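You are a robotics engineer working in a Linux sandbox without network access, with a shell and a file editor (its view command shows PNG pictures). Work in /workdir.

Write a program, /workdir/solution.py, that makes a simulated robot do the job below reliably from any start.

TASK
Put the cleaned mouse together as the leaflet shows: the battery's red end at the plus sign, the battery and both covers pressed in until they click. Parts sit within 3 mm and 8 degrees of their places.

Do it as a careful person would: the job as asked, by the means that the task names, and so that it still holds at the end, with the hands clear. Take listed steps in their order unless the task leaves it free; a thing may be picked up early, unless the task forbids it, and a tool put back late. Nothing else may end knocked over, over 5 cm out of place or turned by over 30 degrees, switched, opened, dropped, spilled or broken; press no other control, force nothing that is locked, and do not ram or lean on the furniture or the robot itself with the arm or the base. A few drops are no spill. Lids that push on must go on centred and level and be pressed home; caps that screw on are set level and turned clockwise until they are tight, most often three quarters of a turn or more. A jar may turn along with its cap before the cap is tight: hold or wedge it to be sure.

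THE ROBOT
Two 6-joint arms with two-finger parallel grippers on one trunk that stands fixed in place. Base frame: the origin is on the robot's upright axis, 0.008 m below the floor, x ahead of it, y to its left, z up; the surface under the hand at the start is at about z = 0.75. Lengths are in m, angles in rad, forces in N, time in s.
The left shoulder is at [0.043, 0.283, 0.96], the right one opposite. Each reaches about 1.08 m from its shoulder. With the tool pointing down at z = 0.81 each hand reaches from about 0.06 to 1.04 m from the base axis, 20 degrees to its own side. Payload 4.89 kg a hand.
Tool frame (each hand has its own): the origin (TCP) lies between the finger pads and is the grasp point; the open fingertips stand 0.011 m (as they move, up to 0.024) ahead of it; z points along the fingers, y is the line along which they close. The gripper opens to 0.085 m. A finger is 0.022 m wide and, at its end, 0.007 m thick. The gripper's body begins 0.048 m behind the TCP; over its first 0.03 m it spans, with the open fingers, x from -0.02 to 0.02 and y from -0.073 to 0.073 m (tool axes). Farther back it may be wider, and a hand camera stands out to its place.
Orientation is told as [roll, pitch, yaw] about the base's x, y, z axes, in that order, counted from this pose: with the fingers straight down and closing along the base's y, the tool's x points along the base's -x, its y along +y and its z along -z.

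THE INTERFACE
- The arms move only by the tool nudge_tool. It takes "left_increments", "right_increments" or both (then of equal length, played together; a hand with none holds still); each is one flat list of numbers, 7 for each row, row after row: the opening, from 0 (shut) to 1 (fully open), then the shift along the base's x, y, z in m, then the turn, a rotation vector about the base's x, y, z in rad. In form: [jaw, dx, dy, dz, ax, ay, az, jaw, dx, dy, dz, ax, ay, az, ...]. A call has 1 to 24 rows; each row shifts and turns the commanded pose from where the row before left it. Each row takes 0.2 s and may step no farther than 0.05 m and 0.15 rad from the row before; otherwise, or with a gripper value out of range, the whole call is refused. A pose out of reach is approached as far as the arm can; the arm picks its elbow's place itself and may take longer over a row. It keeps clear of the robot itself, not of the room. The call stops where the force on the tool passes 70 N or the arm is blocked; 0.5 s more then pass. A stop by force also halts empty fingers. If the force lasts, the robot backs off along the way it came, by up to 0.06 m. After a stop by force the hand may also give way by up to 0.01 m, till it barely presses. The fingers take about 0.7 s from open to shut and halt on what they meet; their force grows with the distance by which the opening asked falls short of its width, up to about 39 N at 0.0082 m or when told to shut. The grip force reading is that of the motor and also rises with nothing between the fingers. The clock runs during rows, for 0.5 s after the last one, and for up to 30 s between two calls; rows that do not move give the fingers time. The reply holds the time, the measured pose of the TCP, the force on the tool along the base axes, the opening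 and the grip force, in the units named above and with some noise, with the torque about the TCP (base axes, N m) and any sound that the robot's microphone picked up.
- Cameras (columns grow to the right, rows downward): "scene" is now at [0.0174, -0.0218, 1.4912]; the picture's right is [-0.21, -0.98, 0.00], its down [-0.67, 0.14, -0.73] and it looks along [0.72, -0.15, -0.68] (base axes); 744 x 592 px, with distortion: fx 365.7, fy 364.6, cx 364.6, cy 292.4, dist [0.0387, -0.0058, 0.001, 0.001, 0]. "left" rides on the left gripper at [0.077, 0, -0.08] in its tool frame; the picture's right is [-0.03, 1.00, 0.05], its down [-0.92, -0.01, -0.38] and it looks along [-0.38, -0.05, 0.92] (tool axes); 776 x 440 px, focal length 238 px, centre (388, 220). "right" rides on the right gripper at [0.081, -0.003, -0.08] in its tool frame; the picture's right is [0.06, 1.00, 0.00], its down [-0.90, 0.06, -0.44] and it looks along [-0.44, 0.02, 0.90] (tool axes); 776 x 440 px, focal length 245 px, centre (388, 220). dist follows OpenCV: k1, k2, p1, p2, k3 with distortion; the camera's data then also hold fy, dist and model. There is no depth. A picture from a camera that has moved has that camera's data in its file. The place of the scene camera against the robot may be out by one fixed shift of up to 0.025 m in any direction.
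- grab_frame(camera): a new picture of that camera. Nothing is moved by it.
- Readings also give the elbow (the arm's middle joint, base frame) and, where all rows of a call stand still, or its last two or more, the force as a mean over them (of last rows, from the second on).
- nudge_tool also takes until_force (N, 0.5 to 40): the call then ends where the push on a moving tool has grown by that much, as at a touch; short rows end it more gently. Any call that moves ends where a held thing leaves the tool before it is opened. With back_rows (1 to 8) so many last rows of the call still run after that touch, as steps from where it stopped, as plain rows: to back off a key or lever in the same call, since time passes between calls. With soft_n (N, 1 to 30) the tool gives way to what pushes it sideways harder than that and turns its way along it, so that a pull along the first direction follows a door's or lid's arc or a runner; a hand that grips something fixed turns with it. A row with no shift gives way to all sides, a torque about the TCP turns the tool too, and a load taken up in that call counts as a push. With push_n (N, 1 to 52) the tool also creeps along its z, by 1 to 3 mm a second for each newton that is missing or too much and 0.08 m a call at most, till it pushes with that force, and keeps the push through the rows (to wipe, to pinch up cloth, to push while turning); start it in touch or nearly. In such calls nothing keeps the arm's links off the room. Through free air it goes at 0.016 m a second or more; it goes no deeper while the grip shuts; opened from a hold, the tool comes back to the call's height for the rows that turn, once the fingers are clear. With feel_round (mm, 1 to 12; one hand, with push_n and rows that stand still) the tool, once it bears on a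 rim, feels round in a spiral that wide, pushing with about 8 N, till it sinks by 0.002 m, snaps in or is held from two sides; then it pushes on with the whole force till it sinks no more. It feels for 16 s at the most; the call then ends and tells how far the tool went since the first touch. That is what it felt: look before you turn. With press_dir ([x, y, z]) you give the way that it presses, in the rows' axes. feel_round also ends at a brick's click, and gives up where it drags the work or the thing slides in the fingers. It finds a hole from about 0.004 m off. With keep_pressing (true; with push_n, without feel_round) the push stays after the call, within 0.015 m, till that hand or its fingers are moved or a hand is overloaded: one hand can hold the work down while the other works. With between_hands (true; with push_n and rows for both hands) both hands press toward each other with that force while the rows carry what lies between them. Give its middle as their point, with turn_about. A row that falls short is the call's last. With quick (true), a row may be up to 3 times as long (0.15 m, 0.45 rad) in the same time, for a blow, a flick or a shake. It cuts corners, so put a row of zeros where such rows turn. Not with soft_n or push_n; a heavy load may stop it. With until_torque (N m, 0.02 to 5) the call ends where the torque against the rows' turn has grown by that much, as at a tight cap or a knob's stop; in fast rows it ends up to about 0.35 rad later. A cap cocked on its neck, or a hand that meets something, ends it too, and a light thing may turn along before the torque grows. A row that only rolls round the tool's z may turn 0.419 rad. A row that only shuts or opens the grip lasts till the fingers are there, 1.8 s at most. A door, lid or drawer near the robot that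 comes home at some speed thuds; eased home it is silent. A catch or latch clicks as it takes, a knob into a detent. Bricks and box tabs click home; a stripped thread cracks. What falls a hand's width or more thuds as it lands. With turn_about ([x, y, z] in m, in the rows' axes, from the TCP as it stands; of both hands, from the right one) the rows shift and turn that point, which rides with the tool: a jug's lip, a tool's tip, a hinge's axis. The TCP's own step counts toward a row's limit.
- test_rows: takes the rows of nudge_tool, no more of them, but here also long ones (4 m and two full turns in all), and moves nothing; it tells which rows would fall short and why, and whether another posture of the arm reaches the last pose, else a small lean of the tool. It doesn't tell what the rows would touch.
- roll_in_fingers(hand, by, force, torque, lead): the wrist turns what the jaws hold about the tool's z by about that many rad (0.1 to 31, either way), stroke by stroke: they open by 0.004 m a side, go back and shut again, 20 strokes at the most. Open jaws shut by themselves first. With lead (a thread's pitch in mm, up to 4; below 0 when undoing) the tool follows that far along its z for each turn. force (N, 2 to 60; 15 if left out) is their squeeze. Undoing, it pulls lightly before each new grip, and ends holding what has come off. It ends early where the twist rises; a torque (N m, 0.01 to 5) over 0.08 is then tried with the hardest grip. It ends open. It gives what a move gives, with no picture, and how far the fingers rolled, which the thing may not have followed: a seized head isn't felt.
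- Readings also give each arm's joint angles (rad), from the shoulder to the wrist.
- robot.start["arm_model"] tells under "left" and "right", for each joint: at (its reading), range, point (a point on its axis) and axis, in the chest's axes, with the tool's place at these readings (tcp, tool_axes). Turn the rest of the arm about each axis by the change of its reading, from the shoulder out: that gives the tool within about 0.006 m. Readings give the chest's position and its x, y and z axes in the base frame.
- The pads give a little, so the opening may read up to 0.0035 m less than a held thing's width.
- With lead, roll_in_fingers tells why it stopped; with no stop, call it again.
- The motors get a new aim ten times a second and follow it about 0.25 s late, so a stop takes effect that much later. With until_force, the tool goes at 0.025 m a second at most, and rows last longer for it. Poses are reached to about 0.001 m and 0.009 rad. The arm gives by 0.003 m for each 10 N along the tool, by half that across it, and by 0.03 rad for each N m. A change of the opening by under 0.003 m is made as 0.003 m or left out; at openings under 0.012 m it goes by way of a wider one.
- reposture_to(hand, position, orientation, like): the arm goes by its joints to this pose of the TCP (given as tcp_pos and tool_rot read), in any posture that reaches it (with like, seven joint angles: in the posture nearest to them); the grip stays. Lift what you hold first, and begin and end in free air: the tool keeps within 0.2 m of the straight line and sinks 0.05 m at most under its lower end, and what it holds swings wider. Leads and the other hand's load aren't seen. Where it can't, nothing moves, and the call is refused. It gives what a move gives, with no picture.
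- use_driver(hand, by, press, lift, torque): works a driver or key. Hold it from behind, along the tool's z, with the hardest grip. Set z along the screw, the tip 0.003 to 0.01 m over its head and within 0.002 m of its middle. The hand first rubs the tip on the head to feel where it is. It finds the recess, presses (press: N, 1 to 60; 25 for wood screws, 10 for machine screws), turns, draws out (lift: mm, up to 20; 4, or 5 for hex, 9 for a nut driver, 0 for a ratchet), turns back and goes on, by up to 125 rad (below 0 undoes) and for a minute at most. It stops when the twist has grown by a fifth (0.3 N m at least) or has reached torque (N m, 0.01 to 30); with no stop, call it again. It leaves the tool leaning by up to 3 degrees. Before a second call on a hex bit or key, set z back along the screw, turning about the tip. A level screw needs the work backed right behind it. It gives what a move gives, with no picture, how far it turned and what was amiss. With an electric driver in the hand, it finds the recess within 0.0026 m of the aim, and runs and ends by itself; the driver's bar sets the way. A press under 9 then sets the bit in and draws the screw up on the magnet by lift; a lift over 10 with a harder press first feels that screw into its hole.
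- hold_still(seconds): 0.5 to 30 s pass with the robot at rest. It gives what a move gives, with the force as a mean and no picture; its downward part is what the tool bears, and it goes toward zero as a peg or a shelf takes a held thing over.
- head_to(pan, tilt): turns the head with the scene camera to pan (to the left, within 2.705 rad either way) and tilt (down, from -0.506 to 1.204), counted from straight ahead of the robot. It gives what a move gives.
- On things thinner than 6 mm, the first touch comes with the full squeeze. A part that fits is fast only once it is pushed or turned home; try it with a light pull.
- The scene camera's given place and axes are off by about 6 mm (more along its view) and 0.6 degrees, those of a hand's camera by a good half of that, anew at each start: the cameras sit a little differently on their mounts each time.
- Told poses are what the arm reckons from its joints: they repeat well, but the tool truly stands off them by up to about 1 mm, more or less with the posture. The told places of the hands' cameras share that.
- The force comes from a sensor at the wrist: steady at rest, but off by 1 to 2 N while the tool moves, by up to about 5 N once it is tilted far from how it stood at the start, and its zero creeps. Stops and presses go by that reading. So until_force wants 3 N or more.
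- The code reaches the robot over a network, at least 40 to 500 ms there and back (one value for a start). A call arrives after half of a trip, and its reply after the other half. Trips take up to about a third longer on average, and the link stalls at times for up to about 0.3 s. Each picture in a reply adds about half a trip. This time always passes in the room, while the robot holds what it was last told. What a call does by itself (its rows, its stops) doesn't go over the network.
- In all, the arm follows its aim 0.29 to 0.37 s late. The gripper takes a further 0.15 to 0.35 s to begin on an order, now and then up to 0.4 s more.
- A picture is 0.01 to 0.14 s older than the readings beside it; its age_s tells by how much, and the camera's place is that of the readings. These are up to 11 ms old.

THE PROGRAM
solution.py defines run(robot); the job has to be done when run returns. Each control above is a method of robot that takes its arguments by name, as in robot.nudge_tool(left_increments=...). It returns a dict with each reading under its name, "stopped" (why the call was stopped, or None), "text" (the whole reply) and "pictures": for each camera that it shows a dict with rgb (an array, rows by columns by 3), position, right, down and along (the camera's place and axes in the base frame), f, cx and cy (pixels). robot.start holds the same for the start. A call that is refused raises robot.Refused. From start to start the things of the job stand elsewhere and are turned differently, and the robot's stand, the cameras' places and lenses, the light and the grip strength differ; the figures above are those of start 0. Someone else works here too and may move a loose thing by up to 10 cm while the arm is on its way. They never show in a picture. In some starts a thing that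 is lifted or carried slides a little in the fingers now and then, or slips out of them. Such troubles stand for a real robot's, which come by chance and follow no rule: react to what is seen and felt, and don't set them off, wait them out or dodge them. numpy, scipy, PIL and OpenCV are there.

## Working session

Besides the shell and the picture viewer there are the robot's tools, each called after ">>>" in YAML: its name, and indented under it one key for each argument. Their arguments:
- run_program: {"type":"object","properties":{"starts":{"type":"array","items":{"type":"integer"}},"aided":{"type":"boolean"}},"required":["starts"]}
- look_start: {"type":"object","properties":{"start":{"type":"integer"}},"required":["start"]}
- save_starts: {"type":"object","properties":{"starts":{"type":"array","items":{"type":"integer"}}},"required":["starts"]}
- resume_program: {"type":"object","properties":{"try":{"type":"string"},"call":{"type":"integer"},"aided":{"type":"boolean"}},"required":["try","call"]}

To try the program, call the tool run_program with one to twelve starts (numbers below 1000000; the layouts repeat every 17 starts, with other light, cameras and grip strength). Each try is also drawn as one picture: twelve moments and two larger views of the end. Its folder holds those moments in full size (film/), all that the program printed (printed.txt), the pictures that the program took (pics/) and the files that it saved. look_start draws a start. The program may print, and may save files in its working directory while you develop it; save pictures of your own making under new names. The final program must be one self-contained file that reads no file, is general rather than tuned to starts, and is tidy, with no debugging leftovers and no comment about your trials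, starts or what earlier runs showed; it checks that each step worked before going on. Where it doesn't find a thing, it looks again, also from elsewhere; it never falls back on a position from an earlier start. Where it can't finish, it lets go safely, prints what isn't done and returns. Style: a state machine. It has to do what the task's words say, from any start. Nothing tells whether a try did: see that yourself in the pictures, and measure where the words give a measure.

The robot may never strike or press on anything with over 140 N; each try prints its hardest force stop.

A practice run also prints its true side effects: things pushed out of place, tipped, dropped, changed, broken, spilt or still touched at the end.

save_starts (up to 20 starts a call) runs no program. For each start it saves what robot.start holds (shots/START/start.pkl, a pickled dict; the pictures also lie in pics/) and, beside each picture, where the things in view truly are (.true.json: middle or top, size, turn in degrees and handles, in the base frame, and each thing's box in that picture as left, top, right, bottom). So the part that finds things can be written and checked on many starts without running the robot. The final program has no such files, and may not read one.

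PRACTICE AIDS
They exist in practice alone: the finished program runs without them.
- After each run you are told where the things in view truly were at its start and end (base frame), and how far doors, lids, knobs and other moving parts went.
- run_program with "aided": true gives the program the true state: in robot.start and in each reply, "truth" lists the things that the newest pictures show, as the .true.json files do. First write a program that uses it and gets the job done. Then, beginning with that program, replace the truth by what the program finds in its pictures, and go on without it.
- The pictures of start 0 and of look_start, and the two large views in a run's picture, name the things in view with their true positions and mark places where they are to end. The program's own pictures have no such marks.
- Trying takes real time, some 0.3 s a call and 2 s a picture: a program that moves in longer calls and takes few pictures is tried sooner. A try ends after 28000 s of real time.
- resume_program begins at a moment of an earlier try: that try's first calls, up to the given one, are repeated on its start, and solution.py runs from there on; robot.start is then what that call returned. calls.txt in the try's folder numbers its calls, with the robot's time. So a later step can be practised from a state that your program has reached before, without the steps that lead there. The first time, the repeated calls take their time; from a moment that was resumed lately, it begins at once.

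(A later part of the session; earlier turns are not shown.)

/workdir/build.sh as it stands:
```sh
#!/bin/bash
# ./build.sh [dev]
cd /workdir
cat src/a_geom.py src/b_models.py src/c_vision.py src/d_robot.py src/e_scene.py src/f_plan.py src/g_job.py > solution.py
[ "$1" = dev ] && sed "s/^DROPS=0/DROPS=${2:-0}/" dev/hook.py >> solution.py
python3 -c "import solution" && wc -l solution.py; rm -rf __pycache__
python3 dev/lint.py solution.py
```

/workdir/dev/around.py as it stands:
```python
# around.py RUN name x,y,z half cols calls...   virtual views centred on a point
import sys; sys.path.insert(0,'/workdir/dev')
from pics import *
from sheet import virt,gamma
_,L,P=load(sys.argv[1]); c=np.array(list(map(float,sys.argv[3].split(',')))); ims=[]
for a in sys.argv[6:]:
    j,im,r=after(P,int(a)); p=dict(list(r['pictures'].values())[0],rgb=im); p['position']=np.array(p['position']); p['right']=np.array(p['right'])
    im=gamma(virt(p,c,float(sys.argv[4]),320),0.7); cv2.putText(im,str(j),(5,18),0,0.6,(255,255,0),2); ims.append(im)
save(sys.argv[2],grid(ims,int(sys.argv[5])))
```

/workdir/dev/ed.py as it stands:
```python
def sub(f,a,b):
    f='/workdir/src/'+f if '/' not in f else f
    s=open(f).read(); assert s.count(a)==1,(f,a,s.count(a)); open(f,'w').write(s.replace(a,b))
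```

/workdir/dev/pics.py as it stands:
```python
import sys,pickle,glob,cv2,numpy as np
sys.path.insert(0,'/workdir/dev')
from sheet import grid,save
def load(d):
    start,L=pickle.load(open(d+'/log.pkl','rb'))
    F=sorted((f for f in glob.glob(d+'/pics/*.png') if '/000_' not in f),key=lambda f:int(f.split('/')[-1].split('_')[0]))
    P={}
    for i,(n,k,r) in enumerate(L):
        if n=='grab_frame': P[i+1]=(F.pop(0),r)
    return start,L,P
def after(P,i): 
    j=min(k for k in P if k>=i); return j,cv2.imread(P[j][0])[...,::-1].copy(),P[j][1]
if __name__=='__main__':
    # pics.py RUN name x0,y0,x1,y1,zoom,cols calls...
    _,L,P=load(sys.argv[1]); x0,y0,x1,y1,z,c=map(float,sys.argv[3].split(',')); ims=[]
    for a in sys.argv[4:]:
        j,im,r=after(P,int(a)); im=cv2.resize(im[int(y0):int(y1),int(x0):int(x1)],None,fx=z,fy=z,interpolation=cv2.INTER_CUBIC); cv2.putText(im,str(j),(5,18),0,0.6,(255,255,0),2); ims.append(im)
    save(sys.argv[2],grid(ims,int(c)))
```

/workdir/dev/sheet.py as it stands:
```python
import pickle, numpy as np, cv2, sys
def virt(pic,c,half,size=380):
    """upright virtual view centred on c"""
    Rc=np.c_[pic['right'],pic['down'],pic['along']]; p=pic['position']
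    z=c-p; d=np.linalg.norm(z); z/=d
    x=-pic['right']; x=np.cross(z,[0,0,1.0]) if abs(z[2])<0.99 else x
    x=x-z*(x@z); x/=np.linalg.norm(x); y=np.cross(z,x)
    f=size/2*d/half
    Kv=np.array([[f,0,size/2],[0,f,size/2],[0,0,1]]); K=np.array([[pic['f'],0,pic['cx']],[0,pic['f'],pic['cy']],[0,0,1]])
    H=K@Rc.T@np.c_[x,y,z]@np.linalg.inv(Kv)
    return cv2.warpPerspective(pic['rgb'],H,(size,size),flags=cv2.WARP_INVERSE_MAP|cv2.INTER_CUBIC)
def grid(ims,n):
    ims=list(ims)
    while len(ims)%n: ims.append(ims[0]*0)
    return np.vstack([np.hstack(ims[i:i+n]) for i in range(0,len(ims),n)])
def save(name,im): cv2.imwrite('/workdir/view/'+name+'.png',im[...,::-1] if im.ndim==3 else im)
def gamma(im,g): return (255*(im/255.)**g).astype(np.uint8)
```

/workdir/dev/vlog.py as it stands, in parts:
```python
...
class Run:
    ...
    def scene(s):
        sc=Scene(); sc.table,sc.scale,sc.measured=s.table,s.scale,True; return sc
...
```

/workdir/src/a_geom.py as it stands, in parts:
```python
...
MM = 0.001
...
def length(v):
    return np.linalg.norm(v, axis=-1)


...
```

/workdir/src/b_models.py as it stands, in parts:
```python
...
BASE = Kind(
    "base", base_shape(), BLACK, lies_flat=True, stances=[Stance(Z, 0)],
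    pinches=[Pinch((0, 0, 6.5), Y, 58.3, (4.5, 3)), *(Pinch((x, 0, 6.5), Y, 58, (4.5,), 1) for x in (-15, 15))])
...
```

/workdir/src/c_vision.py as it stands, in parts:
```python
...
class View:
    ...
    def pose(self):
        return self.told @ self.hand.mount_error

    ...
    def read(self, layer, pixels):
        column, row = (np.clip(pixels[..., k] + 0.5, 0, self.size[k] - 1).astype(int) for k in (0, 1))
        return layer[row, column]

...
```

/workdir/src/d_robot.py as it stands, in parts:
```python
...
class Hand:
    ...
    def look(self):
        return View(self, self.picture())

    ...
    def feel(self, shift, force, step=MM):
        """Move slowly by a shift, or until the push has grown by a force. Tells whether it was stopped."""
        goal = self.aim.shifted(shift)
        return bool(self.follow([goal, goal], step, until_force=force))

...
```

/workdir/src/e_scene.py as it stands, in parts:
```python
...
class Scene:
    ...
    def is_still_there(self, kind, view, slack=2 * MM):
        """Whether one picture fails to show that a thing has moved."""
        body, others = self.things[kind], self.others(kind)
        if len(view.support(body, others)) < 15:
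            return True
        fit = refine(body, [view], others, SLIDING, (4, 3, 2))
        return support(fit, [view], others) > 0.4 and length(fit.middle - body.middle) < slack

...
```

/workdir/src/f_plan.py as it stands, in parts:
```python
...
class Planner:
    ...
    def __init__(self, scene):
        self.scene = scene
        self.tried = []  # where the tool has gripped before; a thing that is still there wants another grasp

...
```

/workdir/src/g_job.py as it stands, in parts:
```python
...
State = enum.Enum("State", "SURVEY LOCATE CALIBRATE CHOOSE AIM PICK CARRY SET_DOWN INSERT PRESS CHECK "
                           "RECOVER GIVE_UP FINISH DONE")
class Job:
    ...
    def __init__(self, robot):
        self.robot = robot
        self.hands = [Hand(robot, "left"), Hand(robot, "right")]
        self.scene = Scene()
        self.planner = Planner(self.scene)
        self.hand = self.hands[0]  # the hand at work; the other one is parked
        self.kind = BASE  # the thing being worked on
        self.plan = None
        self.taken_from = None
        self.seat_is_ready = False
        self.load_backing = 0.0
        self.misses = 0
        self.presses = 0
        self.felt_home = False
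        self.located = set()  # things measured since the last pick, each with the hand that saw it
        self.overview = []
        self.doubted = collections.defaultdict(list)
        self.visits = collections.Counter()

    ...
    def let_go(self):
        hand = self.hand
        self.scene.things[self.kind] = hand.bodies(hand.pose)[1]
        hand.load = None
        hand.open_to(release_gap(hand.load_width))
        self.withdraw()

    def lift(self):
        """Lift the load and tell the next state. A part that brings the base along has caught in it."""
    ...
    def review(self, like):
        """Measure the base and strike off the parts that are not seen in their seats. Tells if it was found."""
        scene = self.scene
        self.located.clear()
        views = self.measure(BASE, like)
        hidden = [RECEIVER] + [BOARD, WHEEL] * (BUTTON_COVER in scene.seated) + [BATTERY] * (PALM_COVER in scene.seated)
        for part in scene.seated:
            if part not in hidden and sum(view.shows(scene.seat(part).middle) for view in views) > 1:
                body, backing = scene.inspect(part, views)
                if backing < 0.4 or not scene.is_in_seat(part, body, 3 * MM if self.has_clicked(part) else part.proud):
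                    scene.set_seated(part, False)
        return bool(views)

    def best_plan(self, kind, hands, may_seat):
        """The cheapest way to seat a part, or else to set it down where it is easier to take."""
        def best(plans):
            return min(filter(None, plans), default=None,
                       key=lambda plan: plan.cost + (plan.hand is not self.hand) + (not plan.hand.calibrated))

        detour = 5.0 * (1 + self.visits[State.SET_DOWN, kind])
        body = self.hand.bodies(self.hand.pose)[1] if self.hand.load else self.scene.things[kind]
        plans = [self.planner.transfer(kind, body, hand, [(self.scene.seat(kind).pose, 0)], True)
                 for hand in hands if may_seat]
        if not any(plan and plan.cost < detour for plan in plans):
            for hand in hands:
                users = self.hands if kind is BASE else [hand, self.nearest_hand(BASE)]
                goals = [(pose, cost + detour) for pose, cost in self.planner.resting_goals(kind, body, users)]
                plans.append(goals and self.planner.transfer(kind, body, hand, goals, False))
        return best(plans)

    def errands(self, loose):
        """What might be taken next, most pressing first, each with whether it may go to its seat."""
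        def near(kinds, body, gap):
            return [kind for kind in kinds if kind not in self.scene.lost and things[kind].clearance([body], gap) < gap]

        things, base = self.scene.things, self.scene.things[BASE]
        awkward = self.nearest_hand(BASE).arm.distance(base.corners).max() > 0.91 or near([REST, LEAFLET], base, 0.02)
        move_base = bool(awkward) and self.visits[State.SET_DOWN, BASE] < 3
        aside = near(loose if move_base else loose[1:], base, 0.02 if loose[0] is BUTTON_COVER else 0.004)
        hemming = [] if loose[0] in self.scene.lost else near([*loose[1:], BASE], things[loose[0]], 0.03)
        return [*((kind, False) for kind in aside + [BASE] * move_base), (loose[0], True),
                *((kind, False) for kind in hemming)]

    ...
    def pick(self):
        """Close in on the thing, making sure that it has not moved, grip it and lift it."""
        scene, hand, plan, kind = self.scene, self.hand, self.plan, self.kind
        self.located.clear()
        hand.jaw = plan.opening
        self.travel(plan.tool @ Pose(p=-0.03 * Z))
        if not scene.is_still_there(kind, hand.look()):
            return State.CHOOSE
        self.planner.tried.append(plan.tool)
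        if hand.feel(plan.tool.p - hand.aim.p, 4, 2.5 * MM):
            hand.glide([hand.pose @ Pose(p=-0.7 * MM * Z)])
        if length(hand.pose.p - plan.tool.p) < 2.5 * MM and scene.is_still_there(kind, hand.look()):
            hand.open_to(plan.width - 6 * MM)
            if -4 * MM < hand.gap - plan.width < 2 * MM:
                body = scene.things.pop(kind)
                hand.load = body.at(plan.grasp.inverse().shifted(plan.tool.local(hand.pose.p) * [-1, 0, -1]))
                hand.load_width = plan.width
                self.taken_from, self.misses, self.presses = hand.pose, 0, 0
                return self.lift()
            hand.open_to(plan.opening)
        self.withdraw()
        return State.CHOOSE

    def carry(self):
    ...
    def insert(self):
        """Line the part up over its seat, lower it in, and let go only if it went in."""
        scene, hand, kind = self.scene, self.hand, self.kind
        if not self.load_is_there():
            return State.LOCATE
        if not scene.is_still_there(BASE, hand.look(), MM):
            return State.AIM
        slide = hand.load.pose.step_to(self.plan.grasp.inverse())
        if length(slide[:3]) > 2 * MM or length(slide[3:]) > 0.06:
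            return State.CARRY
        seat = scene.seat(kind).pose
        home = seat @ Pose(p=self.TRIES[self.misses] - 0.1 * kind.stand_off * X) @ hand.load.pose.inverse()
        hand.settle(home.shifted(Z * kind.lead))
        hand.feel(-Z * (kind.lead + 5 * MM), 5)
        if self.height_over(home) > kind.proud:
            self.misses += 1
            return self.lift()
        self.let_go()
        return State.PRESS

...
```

```bash
cd /workdir && awk '/FORCED/{buf=""} {buf=buf"\n"$0} END{print buf}' runs/027_start177/printed.txt | grep -E "FORCED|rec|stopped" | grep -vE "^(CHOOSE|AIM|LOCATE)" | cut -c1-125 | head -30
```

```text
      FORCED DROP u 1.00 a 0.15 [751. -78. 824.]
RECOVER receiver right #554 t=1212
    find receiver [728. -76. 754.] tilt 80 n 3 sup 0.76  5.8s
    plan receiver right cost 63.5 REST w 15.2 open 35.2 tilt 0/0 tip [ 0.3  1.4 19.8] goal [679.  50. 743.] 15.6s
PICK receiver right #562 t=1227
    plan receiver right cost 65.5 REST w 15.2 open 35.2 tilt 0/0 tip [ 0.3  1.4 19.8] goal [679.  50. 743.] 16.2s
    find receiver [728. -77. 754.] tilt 81 n 3 sup 0.77  5.2s
    plan receiver right cost 63.0 REST w 16.3 open 36.3 tilt 0/0 tip [ 0.1  0.3 19.1] goal [680.  50. 743.] 15.7s
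PICK receiver right #575 t=1287
    plan receiver right cost 65.0 REST w 16.3 open 36.3 tilt 0/0 tip [ 0.1  0.3 19.1] goal [680.  50. 743.] 14.5s
    find receiver [728. -78. 754.] tilt 85 n 3 sup 0.66  5.8s
    plan receiver right cost 69.5 REST w 14.7 open 34.7 tilt 0/0 tip [ 1.2  0.2 18.3] goal [680.  50. 744.] 13.7s
PICK receiver right #588 t=1344
    plan receiver right cost 71.5 REST w 14.7 open 34.7 tilt 0/0 tip [ 1.2  0.2 18.3] goal [680.  50. 744.] 14.1s
    find receiver [728. -78. 754.] tilt 87 n 3 sup 0.65  5.7s
    plan receiver right cost 73.2 REST w 14.0 open 34.0 tilt 0/0 tip [ 1.5  0.  18.1] goal [680.  50. 745.] 15.1s
PICK receiver right #601 t=1398
    plan receiver right cost 75.2 REST w 14.0 open 34.0 tilt 0/0 tip [ 1.5  0.  18.1] goal [680.  50. 745.] 15.1s
    find receiver [728. -79. 754.] tilt 90 n 3 sup 0.68  6.2s
    plan receiver right cost 78.7 REST w 9.5 open 29.5 tilt 0/0 tip [ 3.8  0.9 17.8] goal [680.  50. 745.] 14.2s
PICK receiver right #614 t=1455
    plan receiver right cost 80.7 REST w 9.5 open 29.5 tilt 0/0 tip [ 3.8  0.9 17.8] goal [680.  50. 745.] 14.4s
    find receiver [728. -80. 753.] tilt 92 n 3 sup 0.80  5.5s
    plan receiver right cost 78.4 REST w 9.1 open 29.1 tilt 0/0 tip [ 4.   0.9 16.4] goal [680.  50. 746.] 13.6s
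PICK receiver right #627 t=1510
      #632 [734.  -80.3 780.5] F [ 0.1 -0.6  0.8] gap 4.0 stopped in row 2 (right hand): the held thing left the tool; | 
    plan receiver right cost 80.4 REST w 9.1 open 29.1 tilt 0/0 tip [ 4.   0.9 16.4] goal [680.  50. 746.] 14.3s
    find receiver [726. -83. 753.] tilt 93 n 3 sup 0.71  6.5s
    plan receiver right cost 71.4 REST w 22.9 open 42.9 tilt 0/0 tip [ 2.3 -4.7 13.4] goal [710.  65. 747.] 15.1s
PICK receiver right #640 t=1565
```

```bash
cd /workdir && python3 dev/around.py runs/027_start176 a1 0.818,0.073,0.749 0.035 3 334 336 338 && python3 dev/around.py runs/027_start179 a2 0.793,0.173,0.760 0.035 3 530 532 534 && python3 dev/around.py runs/027_start177 a3 0.728,-0.076,0.754 0.035 3 556 558 560 && python3 -c "
import cv2,numpy as np
cv2.imwrite('view/a.png',np.vstack([cv2.imread('view/a%d.png'%i) for i in (1,2,3)]))"
```

```text
(no output)
```

View /workdir/view/a.png

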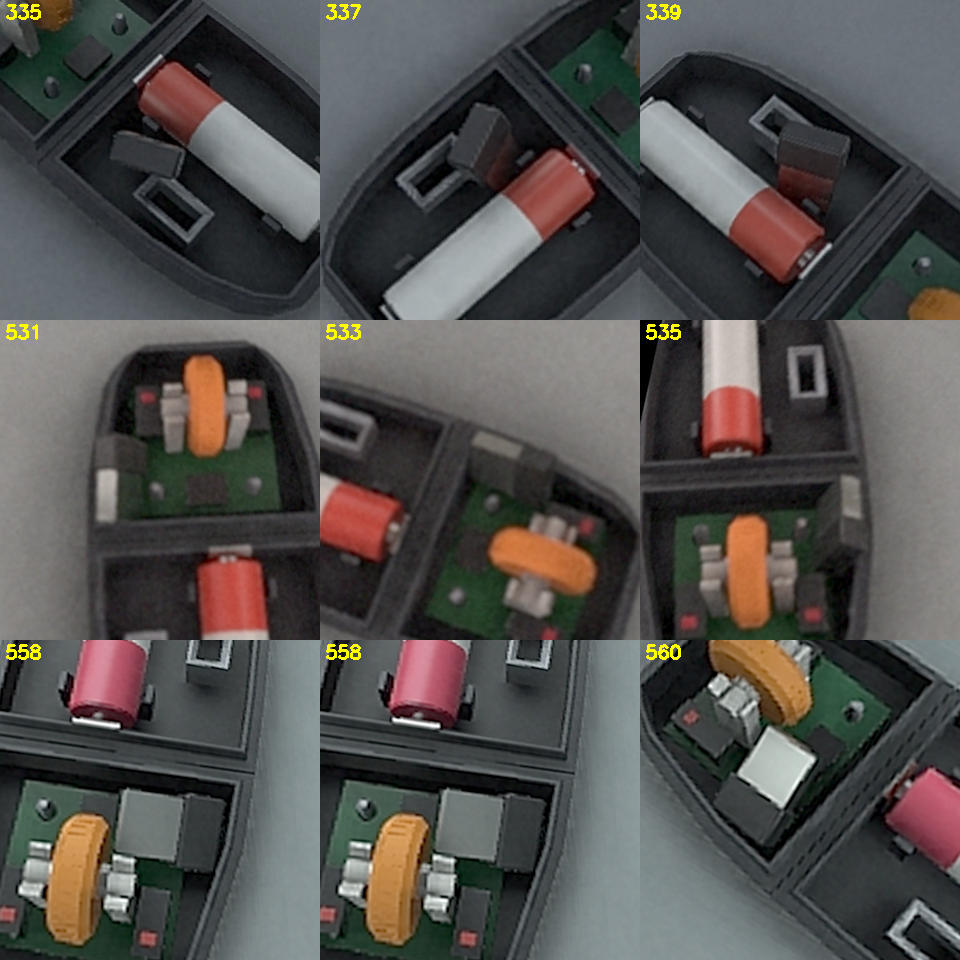

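```bash
cd /workdir && grep -E "MOVED base" runs/027_start174/printed.txt | head -5; grep -E "plan button" runs/027_start174/printed.txt | tail -1;  grep -h "MOVED base" runs/01[7-8]*/printed.txt runs/02[0-5]*/printed.txt | cut -c1-80
```

```text
    MOVED base n 212 sup 0.64 [ 1.08 -0.05  0.  ]
    MOVED base n 201 sup 0.63 [ 1.08 -0.05  0.  ]
    MOVED base n 213 sup 0.61 [ 1.23 -0.66  0.  ]
    MOVED base n 199 sup 0.63 [ 1.06 -0.28 -0.  ]
    MOVED base n 201 sup 0.61 [ 1.15 -0.18  0.  ]
    plan button cover right cost 4.2 SEAT w 61.1 open 60.8 tilt 0/30 tip [19.3  0.1  4.3] goal [ 806. -151.  745.] 0.0s
    MOVED base
    MOVED base n 278 sup 0.84 [ 2.5   0.63 -0.  ]
    MOVED base n 662 sup 0.87 [-1.61  1.26 -0.02]
    MOVED base n 267 sup 0.38 [ 1.27 -1.83 -0.  ]
    MOVED base n 265 sup 0.28 [ 1.52 -0.86  0.  ]
    MOVED base n 274 sup 0.62 [ 0.71 -1.38 -0.  ]
    MOVED base n 266 sup 0.62 [ 1.29 -0.17 -0.  ]
    MOVED base n 256 sup 0.59 [ 1.52  0.78 -0.01]
    MOVED base n 267 sup 0.65 [ 0.55  1.21 -0.01]
    MOVED base n 237 sup 0.82 [ 0.99 -0.34 -0.  ]
    MOVED base n 114 sup 0.85 [-0.44 -1.28  0.  ]
    MOVED base n 552 sup 0.81 [ 0.18 -1.05  0.03]
```

```bash
cd /workdir && export OMP_NUM_THREADS=1 OPENBLAS_NUM_THREADS=1 && python3 - <<'E'
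exec(open('/workdir/dev/ed.py').read())
sub('g_job.py','''        self.planner.tried.append(plan.tool)
        if hand.feel(plan.tool.p''','''        if hand.feel(plan.tool.p''')
sub('g_job.py','''        self.located.clear()
        hand.jaw = plan.opening
''','''        self.located.clear()
        self.planner.tried.append(plan.tool)
        hand.jaw = plan.opening
''')
sub('g_job.py','''        if not scene.is_still_there(BASE, hand.look(), MM):
            return State.AIM
''','''        if self.second_looks < 3 and not scene.is_still_there(BASE, hand.look(), MM):
            self.second_looks += 1
            return State.AIM
''')
sub('g_job.py','''                self.taken_from, self.misses, self.presses = hand.pose, 0, 0
''','''                self.taken_from = hand.pose
                self.second_looks = self.misses = self.presses = 0
''')
sub('g_job.py','''        self.misses = 0
        self.presses = 0
''','''        self.second_looks = self.misses = self.presses = 0  # counted since the last pick
''')
sub('f_plan.py','where the tool has gripped before;','where the tool has gone to grip;')
E
./build.sh dev; cat dev/insp.py | head -20; python3 dev/insp.py 'runs/02[0-5]*' | tail -20
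```

```text
2035 solution.py
import glob,re,sys,numpy as np,collections
np.set_printoptions(suppress=True,linewidth=150)
v=collections.defaultdict(list)
for f in sum((glob.glob(a+'/printed.txt') for a in sys.argv[1:]),[]):
    t=open(f).read()
    for m in re.finditer(r'inspect (.*) sup (\S+) \[(.*?)\] ang (\S+)',t):
        o=np.array(m[3].split(),float); v[m[1]].append((float(m[2]),np.linalg.norm(o[:2]),o[2],float(m[4])))
    for m in re.finditer(r'(?:AIM|CHECK).*\n    find base .* n 3 sup (\S+)',t): v['base'].append((float(m[1]),))
for k,a in v.items(): print(k,len(a),*np.percentile(a,[0,5,50,95,100],axis=0).round(2).T)
circuit board 433 [0.   0.72 0.8  0.86 0.89] [0.   0.   0.2  0.41 0.72] [-0.1  0.   0.3  0.7  1.1] [0.  0.1 0.5 1.2 2.1]
scroll wheel 309 [0.   0.74 0.84 0.91 0.94] [0.   0.1  0.36 0.78 1.04] [-0.1  0.   0.2  0.6  1.1] [0.  0.1 0.5 1.2 1.9]
battery 333 [0.78 0.84 0.92 0.96 0.98] [0.1  0.2  0.41 0.91 1.49] [-0.3 -0.   0.4  0.9  5.3] [0.1 0.3 0.6 1.3 2.1]
button cover 156 [0.75 0.83 0.91 0.95 0.97] [0.   0.   0.1  0.22 0.41] [-0.1  0.   0.   0.2  0.4] [0.  0.1 0.3 0.7 1. ]
palm cover 47 [0.76 0.85 0.93 0.96 0.97] [0.   0.   0.2  0.48 0.71] [-0.6 -0.2  0.   0.1  0.2] [0.2 0.2 0.5 1.1 1.5]
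base 682 [0.37 0.71 0.82 0.89 0.95]
```

>>> run_program:
  starts: [182,183,184,185,186,187,188,189,190,191,192,193]

```text
start 182: the program ran to its end; ended at 597 s after 314 calls; force stops 0; side effects: none; picture: runs/028_start182/film.png
truly, at the start (base frame, m): mouse base middle [0.898, 0.114, 0.74], turned -96.0 degrees; circuit board middle [0.882, 0.382, 0.743], turned -157.0 degrees; scroll wheel middle [0.883, 0.517, 0.743], turned 71.0 degrees; mouse receiver middle [0.803, 0.169, 0.742], turned 32.0 degrees; mouse battery middle [0.63, 0.336, 0.754], turned 103.0 degrees; button cover middle [0.697, 0.213, 0.745], turned 132.0 degrees; palm cover middle [0.726, -0.039, 0.746], turned -6.0 degrees; parts rest middle [0.636, 0.345, 0.74], turned -57.0 degrees
truly, at the end (base frame, m): mouse base middle [0.73, 0.074, 0.74], turned -95.0 degrees; circuit board middle [0.728, 0.046, 0.746], turned -95.0 degrees; scroll wheel middle [0.728, 0.042, 0.753], turned 85.0 degrees; button cover middle [0.728, 0.044, 0.755], turned -95.0 degrees; palm cover middle [0.733, 0.099, 0.755], turned -95.0 degrees; parts rest middle [0.636, 0.345, 0.74], turned -57.0 degrees

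start 183: the program ran to its end; ended at 739 s after 326 calls; force stops 0; side effects: none; picture: runs/028_start183/film.png
truly, at the start (base frame, m): mouse base middle [0.831, -0.323, 0.754], turned -115.0 degrees; circuit board middle [0.78, -0.411, 0.757], turned -20.0 degrees; scroll wheel middle [0.993, -0.042, 0.758], turned -5.0 degrees; mouse receiver middle [0.935, -0.259, 0.757], turned 79.0 degrees; mouse battery middle [0.831, -0.005, 0.77], turned 154.0 degrees; button cover middle [0.854, -0.504, 0.76], turned 60.0 degrees; palm cover middle [0.681, -0.422, 0.761], turned -131.0 degrees; parts rest middle [0.826, 0.001, 0.755], turned -106.0 degrees
truly, at the end (base frame, m): mouse base middle [0.837, -0.322, 0.754], turned -112.0 degrees; scroll wheel middle [0.824, -0.353, 0.768], turned -112.0 degrees; mouse battery middle [0.842, -0.298, 0.757], turned -112.0 degrees; button cover middle [0.825, -0.351, 0.77], turned -112.0 degrees; palm cover middle [0.847, -0.298, 0.771], turned -112.0 degrees

start 184: the program ran to its end; ended at 900 s after 365 calls; force stops 0; side effects: none; picture: runs/028_start184/film.png
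truly, at the start (base frame, m): mouse base middle [0.849, -0.157, 0.742], turned -73.0 degrees; circuit board middle [0.823, 0.126, 0.746], turned 85.0 degrees; scroll wheel middle [0.846, -0.031, 0.746], turned 44.0 degrees; mouse receiver middle [0.955, 0.271, 0.745], turned 13.0 degrees; mouse battery middle [1.017, 0.067, 0.742], turned -63.0 degrees; button cover middle [0.928, -0.511, 0.749], turned 8.0 degrees; palm cover middle [0.862, -0.281, 0.749], turned -42.0 degrees
truly, at the end (base frame, m): mouse base middle [0.854, -0.153, 0.742], turned -71.0 degrees; circuit board middle [0.864, -0.182, 0.749], turned -70.0 degrees; scroll wheel middle [0.866, -0.186, 0.757], turned -70.0 degrees; mouse receiver middle [0.861, -0.125, 0.748], turned -71.0 degrees; mouse battery middle [0.842, -0.131, 0.745], turned -70.0 degrees; button cover middle [0.865, -0.184, 0.759], turned -71.0 degrees; palm cover middle [0.845, -0.128, 0.759], turned -70.0 degrees

start 185: the program ran to its end; ended at 555 s after 298 calls; force stops 0; side effects: none; picture: runs/028_start185/film.png
truly, at the start (base frame, m): mouse base middle [0.729, 0.046, 0.74], turned 83.0 degrees; circuit board middle [0.697, 0.187, 0.743], turned 33.0 degrees; scroll wheel middle [0.827, 0.056, 0.744], turned 89.0 degrees; mouse receiver middle [0.714, 0.385, 0.743], turned 107.0 degrees; mouse battery middle [0.929, 0.101, 0.74], turned 113.0 degrees; button cover middle [0.797, -0.075, 0.746], turned 80.0 degrees; palm cover middle [0.898, -0.165, 0.747], turned 94.0 degrees; parts rest middle [0.85, 0.318, 0.741], turned -110.0 degrees
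truly, at the end (base frame, m): mouse base middle [0.734, 0.046, 0.74], turned 80.0 degrees; circuit board middle [0.738, 0.077, 0.747], turned 81.0 degrees; scroll wheel middle [0.739, 0.081, 0.755], turned 80.0 degrees; mouse receiver middle [0.713, 0.025, 0.746], turned 80.0 degrees; mouse battery middle [0.733, 0.02, 0.743], turned 80.0 degrees; button cover middle [0.739, 0.079, 0.757], turned 80.0 degrees; palm cover middle [0.729, 0.019, 0.758], turned 80.0 degrees

start 186: the program ran to its end; ended at 659 s after 320 calls; force stops 0; side effects: none; picture: runs/028_start186/film.png
truly, at the start (base frame, m): mouse base middle [0.725, -0.091, 0.759], turned 92.0 degrees; circuit board middle [0.972, 0.254, 0.762], turned 167.0 degrees; scroll wheel middle [0.875, -0.119, 0.763], turned -77.0 degrees; mouse receiver middle [0.727, 0.16, 0.762], turned 164.0 degrees; mouse battery middle [0.873, -0.026, 0.758], turned -102.0 degrees; button cover middle [0.685, -0.425, 0.765], turned -173.0 degrees; palm cover middle [0.793, -0.239, 0.766], turned -55.0 degrees; parts rest middle [0.919, 0.155, 0.759], turned -69.0 degrees
truly, at the end (base frame, m): mouse base middle [0.724, -0.092, 0.759], turned 92.0 degrees; circuit board middle [0.724, -0.06, 0.765], turned 92.0 degrees; scroll wheel middle [0.723, -0.055, 0.774], turned 92.0 degrees; button cover middle [0.723, -0.058, 0.776], turned 92.0 degrees; palm cover middle [0.725, -0.119, 0.776], turned 92.0 degrees

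start 187: the program ran to its end; ended at 668 s after 317 calls; force stops 0; side effects: none; picture: runs/028_start187/film.png
truly, at the start (base frame, m): mouse base middle [0.816, -0.137, 0.757], turned 177.0 degrees; circuit board middle [0.758, 0.026, 0.76], turned -76.0 degrees; scroll wheel middle [0.942, -0.043, 0.76], turned -153.0 degrees; mouse receiver middle [0.761, -0.094, 0.76], turned -150.0 degrees; mouse battery middle [0.796, -0.053, 0.757], turned -36.0 degrees; button cover middle [0.856, -0.326, 0.763], turned -161.0 degrees; palm cover middle [0.675, -0.269, 0.763], turned 112.0 degrees; parts rest middle [0.814, 0.154, 0.757], turned -42.0 degrees
truly, at the end (base frame, m): mouse base middle [0.82, -0.138, 0.757], turned 178.0 degrees; circuit board middle [0.792, -0.137, 0.763], turned 178.0 degrees; scroll wheel middle [0.789, -0.137, 0.77], turned 178.0 degrees; button cover middle [0.79, -0.137, 0.772], turned 178.0 degrees; palm cover middle [0.845, -0.138, 0.773], turned 178.0 degrees

start 188: the program ran to its end; ended at 757 s after 341 calls; force stops 0; side effects: none; picture: runs/028_start188/film.png
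truly, at the start (base frame, m): mouse base middle [0.876, 0.162, 0.742], turned 31.0 degrees; circuit board middle [0.735, 0.556, 0.745], turned 137.0 degrees; scroll wheel middle [0.644, 0.385, 0.745], turned 14.0 degrees; mouse receiver middle [0.954, 0.447, 0.745], turned -9.0 degrees; mouse battery middle [0.785, 0.288, 0.741], turned 68.0 degrees; button cover middle [0.845, -0.105, 0.748], turned 109.0 degrees; palm cover middle [0.731, -0.083, 0.748], turned 162.0 degrees; parts rest middle [0.759, 0.391, 0.742], turned 74.0 degrees
truly, at the end (base frame, m): mouse base middle [0.816, 0.174, 0.742], turned 30.0 degrees; circuit board middle [0.842, 0.189, 0.748], turned 29.0 degrees; scroll wheel middle [0.845, 0.191, 0.756], turned 29.0 degrees; button cover middle [0.844, 0.19, 0.758], turned 30.0 degrees; palm cover middle [0.793, 0.16, 0.758], turned 30.0 degrees; parts rest middle [0.759, 0.391, 0.742], turned 74.0 degrees

start 189: the program ran to its end; ended at 665 s after 344 calls; force stops 0; side effects: none; picture: runs/028_start189/film.png
truly, at the start (base frame, m): mouse base middle [0.859, -0.245, 0.752], turned -172.0 degrees; circuit board middle [0.933, 0.088, 0.756], turned 133.0 degrees; scroll wheel middle [0.88, -0.08, 0.756], turned -20.0 degrees; mouse receiver middle [0.745, -0.123, 0.755], turned -137.0 degrees; mouse battery middle [0.901, -0.152, 0.752], turned -57.0 degrees; button cover middle [0.923, -0.531, 0.759], turned -17.0 degrees; palm cover middle [0.757, -0.38, 0.759], turned -85.0 degrees; parts rest middle [0.831, 0.111, 0.753], turned -102.0 degrees
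truly, at the end (base frame, m): mouse base middle [0.86, -0.246, 0.752], turned -171.0 degrees; circuit board middle [0.831, -0.251, 0.759], turned -171.0 degrees; scroll wheel middle [0.827, -0.251, 0.767], turned 11.0 degrees; mouse battery middle [0.884, -0.238, 0.755], turned -171.0 degrees; button cover middle [0.828, -0.251, 0.769], turned -172.0 degrees; palm cover middle [0.886, -0.242, 0.769], turned -171.0 degrees

start 190: the program ran to its end; ended at 683 s after 324 calls; force stops 0; side effects: none; picture: runs/028_start190/film.png
truly, at the start (base frame, m): mouse base middle [0.74, 0.116, 0.745], turned 41.0 degrees; circuit board middle [0.743, 0.449, 0.763], turned -25.0 degrees; scroll wheel middle [0.859, 0.141, 0.749], turned -43.0 degrees; mouse receiver middle [0.894, 0.086, 0.748], turned -132.0 degrees; mouse battery middle [0.737, 0.307, 0.757], turned -123.0 degrees; button cover middle [0.774, -0.093, 0.752], turned -133.0 degrees; palm cover middle [0.982, -0.234, 0.752], turned 94.0 degrees; parts rest middle [0.748, 0.371, 0.746], turned -46.0 degrees
truly, at the end (base frame, m): mouse base middle [0.74, 0.114, 0.745], turned 40.0 degrees; circuit board middle [0.764, 0.134, 0.752], turned 40.0 degrees; scroll wheel middle [0.767, 0.137, 0.76], turned 40.0 degrees; mouse receiver middle [0.71, 0.111, 0.752], turned -140.0 degrees; mouse battery middle [0.723, 0.093, 0.748], turned 40.0 degrees; button cover middle [0.766, 0.136, 0.763], turned 40.0 degrees; palm cover middle [0.719, 0.096, 0.763], turned 40.0 degrees; parts rest middle [0.748, 0.371, 0.746], turned -46.0 degrees

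start 191: the program ran to its end; ended at 990 s after 496 calls; force stops 0; side effects: none; picture: runs/028_start191/film.png
truly, at the start (base frame, m): mouse base middle [0.9, -0.166, 0.742], turned 161.0 degrees; circuit board middle [0.745, 0.218, 0.746], turned -122.0 degrees; scroll wheel middle [0.699, -0.096, 0.746], turned 55.0 degrees; mouse receiver middle [0.865, 0.214, 0.745], turned -134.0 degrees; mouse battery middle [0.733, 0.017, 0.759], turned 35.0 degrees; button cover middle [0.934, -0.347, 0.749], turned 48.0 degrees; palm cover middle [0.669, -0.223, 0.749], turned -130.0 degrees; parts rest middle [0.751, 0.061, 0.743], turned -71.0 degrees
truly, at the end (base frame, m): mouse base middle [0.869, -0.155, 0.742], turned 159.0 degrees; circuit board middle [0.84, -0.143, 0.749], turned 158.0 degrees; scroll wheel middle [0.836, -0.142, 0.757], turned -22.0 degrees; mouse receiver middle [0.886, -0.181, 0.749], turned 159.0 degrees; mouse battery middle [0.895, -0.161, 0.745], turned 158.0 degrees; button cover middle [0.837, -0.143, 0.759], turned 159.0 degrees; palm cover middle [0.895, -0.165, 0.76], turned 159.0 degrees

start 192: the program ran to its end; ended at 631 s after 323 calls; force stops 0; side effects: none; picture: runs/028_start192/film.png
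truly, at the start (base frame, m): mouse base middle [0.675, -0.018, 0.746], turned -68.0 degrees; circuit board middle [0.897, 0.263, 0.75], turned 52.0 degrees; scroll wheel middle [0.805, -0.015, 0.75], turned -15.0 degrees; mouse receiver middle [0.711, 0.076, 0.749], turned -26.0 degrees; mouse battery middle [0.89, -0.043, 0.746], turned -120.0 degrees; button cover middle [0.808, -0.289, 0.752], turned 17.0 degrees; palm cover middle [0.752, -0.106, 0.753], turned 43.0 degrees; parts rest middle [0.796, 0.173, 0.747], turned -71.0 degrees
truly, at the end (base frame, m): mouse base middle [0.648, 0.043, 0.746], turned -68.0 degrees; circuit board middle [0.659, 0.017, 0.752], turned -68.0 degrees; scroll wheel middle [0.66, 0.013, 0.76], turned -68.0 degrees; mouse receiver middle [0.655, 0.069, 0.752], turned 112.0 degrees; mouse battery middle [0.637, 0.063, 0.749], turned -68.0 degrees; button cover middle [0.66, 0.015, 0.761], turned -68.0 degrees; palm cover middle [0.64, 0.066, 0.762], turned -68.0 degrees

start 193: the program ran to its end; ended at 917 s after 413 calls; force stops 0; side effects: none; picture: runs/028_start193/film.png
truly, at the start (base frame, m): mouse base middle [0.891, 0.082, 0.743], turned 48.0 degrees; circuit board middle [0.819, 0.196, 0.746], turned 161.0 degrees; scroll wheel middle [0.755, 0.101, 0.747], turned 170.0 degrees; mouse receiver middle [1.038, 0.298, 0.746], turned -65.0 degrees; mouse battery middle [1.01, 0.331, 0.743], turned 137.0 degrees; button cover middle [0.869, -0.118, 0.749], turned -38.0 degrees; palm cover middle [0.95, -0.282, 0.75], turned 60.0 degrees; parts rest middle [0.911, 0.295, 0.744], turned -92.0 degrees
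truly, at the end (base frame, m): mouse base middle [0.852, 0.046, 0.743], turned 47.0 degrees; circuit board middle [0.872, 0.067, 0.749], turned 47.0 degrees; scroll wheel middle [0.875, 0.071, 0.757], turned 47.0 degrees; mouse receiver middle [0.824, 0.039, 0.749], turned -133.0 degrees; mouse battery middle [0.838, 0.025, 0.746], turned 47.0 degrees; button cover middle [0.874, 0.069, 0.759], turned 47.0 degrees; palm cover middle [0.834, 0.027, 0.76], turned 47.0 degrees
```

```bash
cd /workdir && python3 dev/brief.py 'runs/028*' | sed 's/ RECOVER(GONE)/(GONE)/g; s/l a P/P/g; s/ | [a-zA-Z]*\/[LR]: ok//g' | cut -c1-500
```

```text
028_start182  | base/L: SURVEY l CAL P c DOWN FIN DONE
028_start183  | base/L: SURVEY | base/R: l CAL | rcv/R: P c(GONE) ok | BTN/R: P(GONE) ok FIN DONE
028_start184  | base/L: SURVEY | base/R: l CAL | bat/L: l CAL P c I(mv) a c I p(mv) | bat/R: k p(snap) k | rcv/L: P c DOWN | PLM/R: P c I c I p(snap) k FIN DONE
028_start185  | base/L: SURVEY l CAL | PLM/R: l CAL ok FIN DONE
028_start186  | base/L: SURVEY | base/R: l CAL | brd/L: l CAL ok FIN DONE
028_start187  | base/L: SURVEY | base/R: l CAL | whl/R: P(GONE) P c I a c I p k | bat/R: P c I p(mv) k p(snap) k FIN DONE
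028_start188  | base/L: SURVEY l CAL | bat/L: P c DOWN ok | BTN/R: l CAL P c DOWN FIN DONE
028_start189  | base/L: SURVEY | base/R: l CAL | brd/R: P c(GONE) P c I(GONE) l p k | BTN/R: P c DOWN P c(GONE) ok FIN DONE
028_start190  | base/L: SURVEY l CAL | PLM/R: l CAL P c DOWN ok FIN DONE
028_start191  | base/L: SURVEY | base/R: l CAL P c(GONE) l | rcv/L: l CAL P c DOWN | BTN/R: P c I p(mv) k p k p k P a c DOWN | bat/R: l p k FIN DONE
028_start192  | base/L: SURVEY | base/R: l CAL | brd/L: l CAL ok FIN DONE
028_start193  | base/L: SURVEY l CAL P(GONE) P c DOWN P c DOWN P c DOWN | rcv/L: P(GONE) P c DOWN ok | PLM/R: l CAL ok FIN DONE
```

```bash
cd /workdir && awk '/^AIM button/{f=1} /^AIM palm/{exit} f' runs/028_start191/printed.txt | cut -c1-140 | sed 's/stopped in row.*changed\? *|//' | head -70; grep -E "plan base|find base|find leaf" runs/028_start193/printed.txt | head -22 | cut -c1-130
```

```text
AIM button cover right #274 t=549
    find base [ 855. -158.  752.] tilt 0 n 3 sup 0.81  1.5s
    inspect circuit board sup 0.83 [-0.3 -0.1  0.1] ang 0.4 seat 
    inspect scroll wheel sup 0.84 [0.1 0.1 0.2] ang 0.5 seat 
    inspect battery sup 0.97 [ 0.6 -0.1  0.2] ang 0.6 seat 
PICK button cover right #280 t=558
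    load sup 0.89 d [-0.1  0.2  0.3 -1.1 -3.1  0.4] gap 58.8 
CARRY button cover right #287 t=570
    plan button cover right cost 0.5 SEAT w 61.1 open 58.8 tilt 0/0 tip [16.3  0.2  1.9] goal [ 855. -158.  746.] 0.0s
INSERT button cover right #289 t=578
    load sup 0.85 d [ 0.2  0.1 -0.2 -0.2 -6.9 -0.8] gap 61.5 
    still base n 128 sup 0.89 [-0.3   0.32 -0.01]
      #293 [ 839.9 -152.8  768. ] F [-0.9  0.1  1.1] gap 61.5  
    height 2.2
PRESS button cover right #295 t=585
    MOVED base n 162 sup 0.72 [ 2.14 -1.32  0.  ]
CHECK button cover right #297 t=587
    find base [ 855. -159.  755.] tilt 1 n 3 sup 0.58  1.9s
    inspect battery sup 0.81 [-3.1  0.1 -0.8] ang 0.8 seat 
    inspect button cover sup 0.91 [ 0.6 -0.1  0.8] ang 3.6 seat 
PRESS button cover right #303 t=594
      #306 [ 816.6 -144.8  793.6] F [-0.4  0.1  1.2] gap 16.0  
    height -0.7
      #315 [ 817.3 -143.6  793.1] F [-0.2 -0.6  0.3] gap 14.8 stopped in row 6 (right hand): the held thing left the tool; | 
      #320 [ 881.9 -163.5  776.2] F [-0.3  0.1  0.6] gap 0.0  
    height -1.9
CHECK button cover right #330 t=644
    find base [ 858. -158.  756.] tilt 1 n 3 sup 0.58  1.7s
    inspect button cover sup 0.94 [ 0.8 -0.1  0.5] ang 3.0 seat 
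PRESS button cover right #336 t=651
      #339 [ 818.9 -145.5  793.5] F [-0.1  0.2  0.8] gap 15.6  
    height -1.2
      #348 [ 821.  -143.4  793.1] F [-0.3 -0.5  0.4] gap 14.8 stopped in row 6 (right hand): the held thing left the tool; | 
      #353 [ 884.7 -162.9  776.9] F [0.1 0.2 0.1] gap 0.0  
    height -2.9
CHECK button cover right #363 t=701
    find base [ 861. -157.  755.] tilt 1 n 3 sup 0.56  1.8s
    inspect button cover sup 0.93 [ 0.4 -0.2  0.6] ang 2.5 seat 
CHOOSE button cover right #369 t=708
    plan button cover right cost 1.1 REST w 61.1 open 81.1 tilt 1/0 tip [16.   0.   3.2] goal [ 884. -279.  735.] 0.2s
LOCATE button cover right #369 t=708
    find button cover [ 828. -145.  761.] tilt 4 n 3 sup 0.90  2.5s
    find palm cover [ 670. -222.  750.] tilt 0 n 2 sup 0.89  1.0s
    find base [ 864. -159.  751.] tilt 1 n 3 sup 0.83  2.4s
    find battery [ 891. -164.  745.] tilt 1 n 3 sup 0.94  1.1s
CHOOSE button cover right #375 t=717
    plan button cover right cost 0.3 REST w 61.1 open 81.1 tilt 4/0 tip [16.   0.   1.4] goal [ 884. -279.  735.] 0.2s
AIM button cover right #375 t=717
PICK button cover right #375 t=717
    load sup 0.92 d [ 0.6  0.1 -0.3 -1.  -2.6 -4.1] gap 61.5 
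AIM button cover right #383 t=734
CARRY button cover right #383 t=734
    plan button cover right cost 0.0 REST w 61.1 open 61.5 tilt 4/0 tip [15.   0.1  0.9] goal [ 884. -279.  735.] 0.0s
SET_DOWN button cover right #384 t=739
    load sup 0.90 d [ 0.   0.1 -0.1  0.6 -0.4 -2. ] gap 61.5 
      #386 [ 869.8 -281.8  754.3] F [0.3 0.  0.7] gap 61.5  
CHOOSE button cover right #388 t=746
    plan battery right cost 17.6 REST w 14.9 open 20.9 tilt 18/8 tip [-0.1  0.  -1.1] goal [ 685. -105.  742.] 37.0s
LOCATE battery right #388 t=746
    find battery [ 891. -164.  746.] tilt 0 n 3 sup 0.96  1.1s
    find base [ 865. -159.  752.] tilt 0 n 3 sup 0.81  1.6s
    find button cover [ 851. -285.  749.] tilt 1 n 2 sup 0.97  1.2s
CHOOSE battery right #394 t=784
    plan battery right cost 16.4 REST w 14.9 open 20.9 tilt 17/8 tip [-0.1  0.  -1.1] goal [ 685. -105.  742.] 39.1s
PRESS battery right #394 t=784
      #397 [ 891.4 -164.5  776.6] F [-0.2 -0.1  0.5] gap 0.0  
    height -0.2
CHECK battery right #407 t=836
    find base [ 865. -159.  752.] tilt 0 n 3 sup 0.78  1.8s
    inspect circuit board sup 0.86 [-0.4  0.2  0.2] ang 0.3 seat 
    find leaflet [1206.  -35.  861.] tilt 0 n 3 sup 0.69  1.8s
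    find base [888.  78. 746.] tilt 0 n 4 sup 0.85  4.4s
    find base [896.  81. 747.] tilt 0 n 3 sup 0.92  3.7s
    plan base left cost 5.8 REST w 58.1 open 78.1 tilt 0/0 tip [0. 0. 2.] goal [850.  45. 736.] 0.1s
    find base [891.  81. 743.] tilt 0 n 3 sup 0.91  1.7s
    plan base left cost 5.8 REST w 58.1 open 78.1 tilt 0/0 tip [0. 0. 2.] goal [850.  45. 736.] 0.1s
    find base [892.  81. 743.] tilt 0 n 3 sup 0.89  1.7s
    plan base left cost 6.6 REST w 57.8 open 77.8 tilt 0/0 tip [-14.9   0.    2. ] goal [850.  45. 736.] 0.1s
    plan base left cost 5.1 REST w 57.8 open 57.5 tilt 1/0 tip [-15.3  -0.1   2. ] goal [850.  45. 736.] 0.0s
    plan base left cost 10.1 REST w 58.1 open 78.1 tilt 0/0 tip [0. 0. 2.] goal [850.  45. 736.] 0.1s
    find base [850.  44. 743.] tilt 0 n 3 sup 0.91  1.6s
    plan base left cost 10.1 REST w 58.1 open 78.1 tilt 0/0 tip [0. 0. 2.] goal [850.  45. 736.] 0.1s
    plan base left cost 10.1 REST w 58.1 open 57.5 tilt 0/0 tip [ 0.1 -0.1  1.9] goal [850.  45. 736.] 0.0s
    plan base left cost 16.1 REST w 57.8 open 77.8 tilt 0/0 tip [14.9  0.   2. ] goal [850.  45. 736.] 0.1s
    find base [850.  45. 743.] tilt 0 n 3 sup 0.91  1.5s
    plan base left cost 16.1 REST w 57.8 open 77.8 tilt 0/0 tip [14.9  0.   2. ] goal [850.  45. 736.] 0.1s
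    plan base left cost 15.1 REST w 57.8 open 57.5 tilt 0/0 tip [15.  -0.1  2.4] goal [850.  45. 736.] 0.0s
    find base [851.  45. 743.] tilt 0 n 3 sup 0.87  0.7s
    find base [850.  45. 743.] tilt 0 n 3 sup 0.92  1.2s
    find base [850.  45. 748.] tilt 0 n 3 sup 0.88  1.7s
    find base [850.  45. 748.] tilt 0 n 3 sup 0.77  1.1s
    find base [850.  45. 748.] tilt 0 n 3 sup 0.83  2.0s
```

```bash
cd /workdir && export OMP_NUM_THREADS=1 OPENBLAS_NUM_THREADS=1 && python3 - <<'E'
exec(open('/workdir/dev/ed.py').read())
sub('g_job.py','''        move_base = bool(awkward) and self.visits[State.SET_DOWN, BASE] < 3
''','''        placed = any(length(spot - base.pose.p) < 0.02 for spot in self.set_down_at[BASE])
        move_base = bool(awkward) and not placed and len(self.set_down_at[BASE]) < 3
''')
sub('g_job.py','''        detour = 5.0 * (1 + self.visits[State.SET_DOWN, kind])''','''        detour = 5.0 * (1 + len(self.set_down_at[kind]))''')
sub('g_job.py','''            return self.lift()
        self.let_go()
        return State.CHOOSE
''','''            return self.lift()
        self.set_down_at[self.kind].append(self.plan.goal.p)
        self.let_go()
        return State.CHOOSE
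''')
sub('g_job.py','''        self.overview = []
        self.doubted = collections.defaultdict(list)
''','''        self.overview = []  # the pictures of the last survey
        self.doubted = collections.defaultdict(list)  # where each thing was looked for in vain
        self.set_down_at = collections.defaultdict(list)
''')
E
./build.sh dev; python3 dev/around.py runs/028_start191 a1 0.835,-0.148,0.757 0.045 4 290 296 298 300 302 370 372 374; awk '/^CHECK battery right #407/{f=1} /^AIM palm/{if(f)exit} f' runs/028_start191/printed.txt | grep -E "load|height|snap|still|inspect button" | cut -c1-140
```

```text
2038 solution.py
    load sup 0.82 d [-0.   0.2  0.4  0.6 -2.   0.7] gap 58.8 
    load sup 0.95 d [ 0.2  0.  -0.9  0.2 -1.  -1.7] gap 61.2 
    still base n 122 sup 0.91 [-0.13  0.18  0.  ]
    height 1.4
      #445 [ 826.3 -144.2  790.1] F [-2.7  3.1 16.7] gap 20.1  | heard: snap
    height -2.0
    inspect button cover sup 0.90 [0.  0.  0.1] ang 0.3 seat 
```

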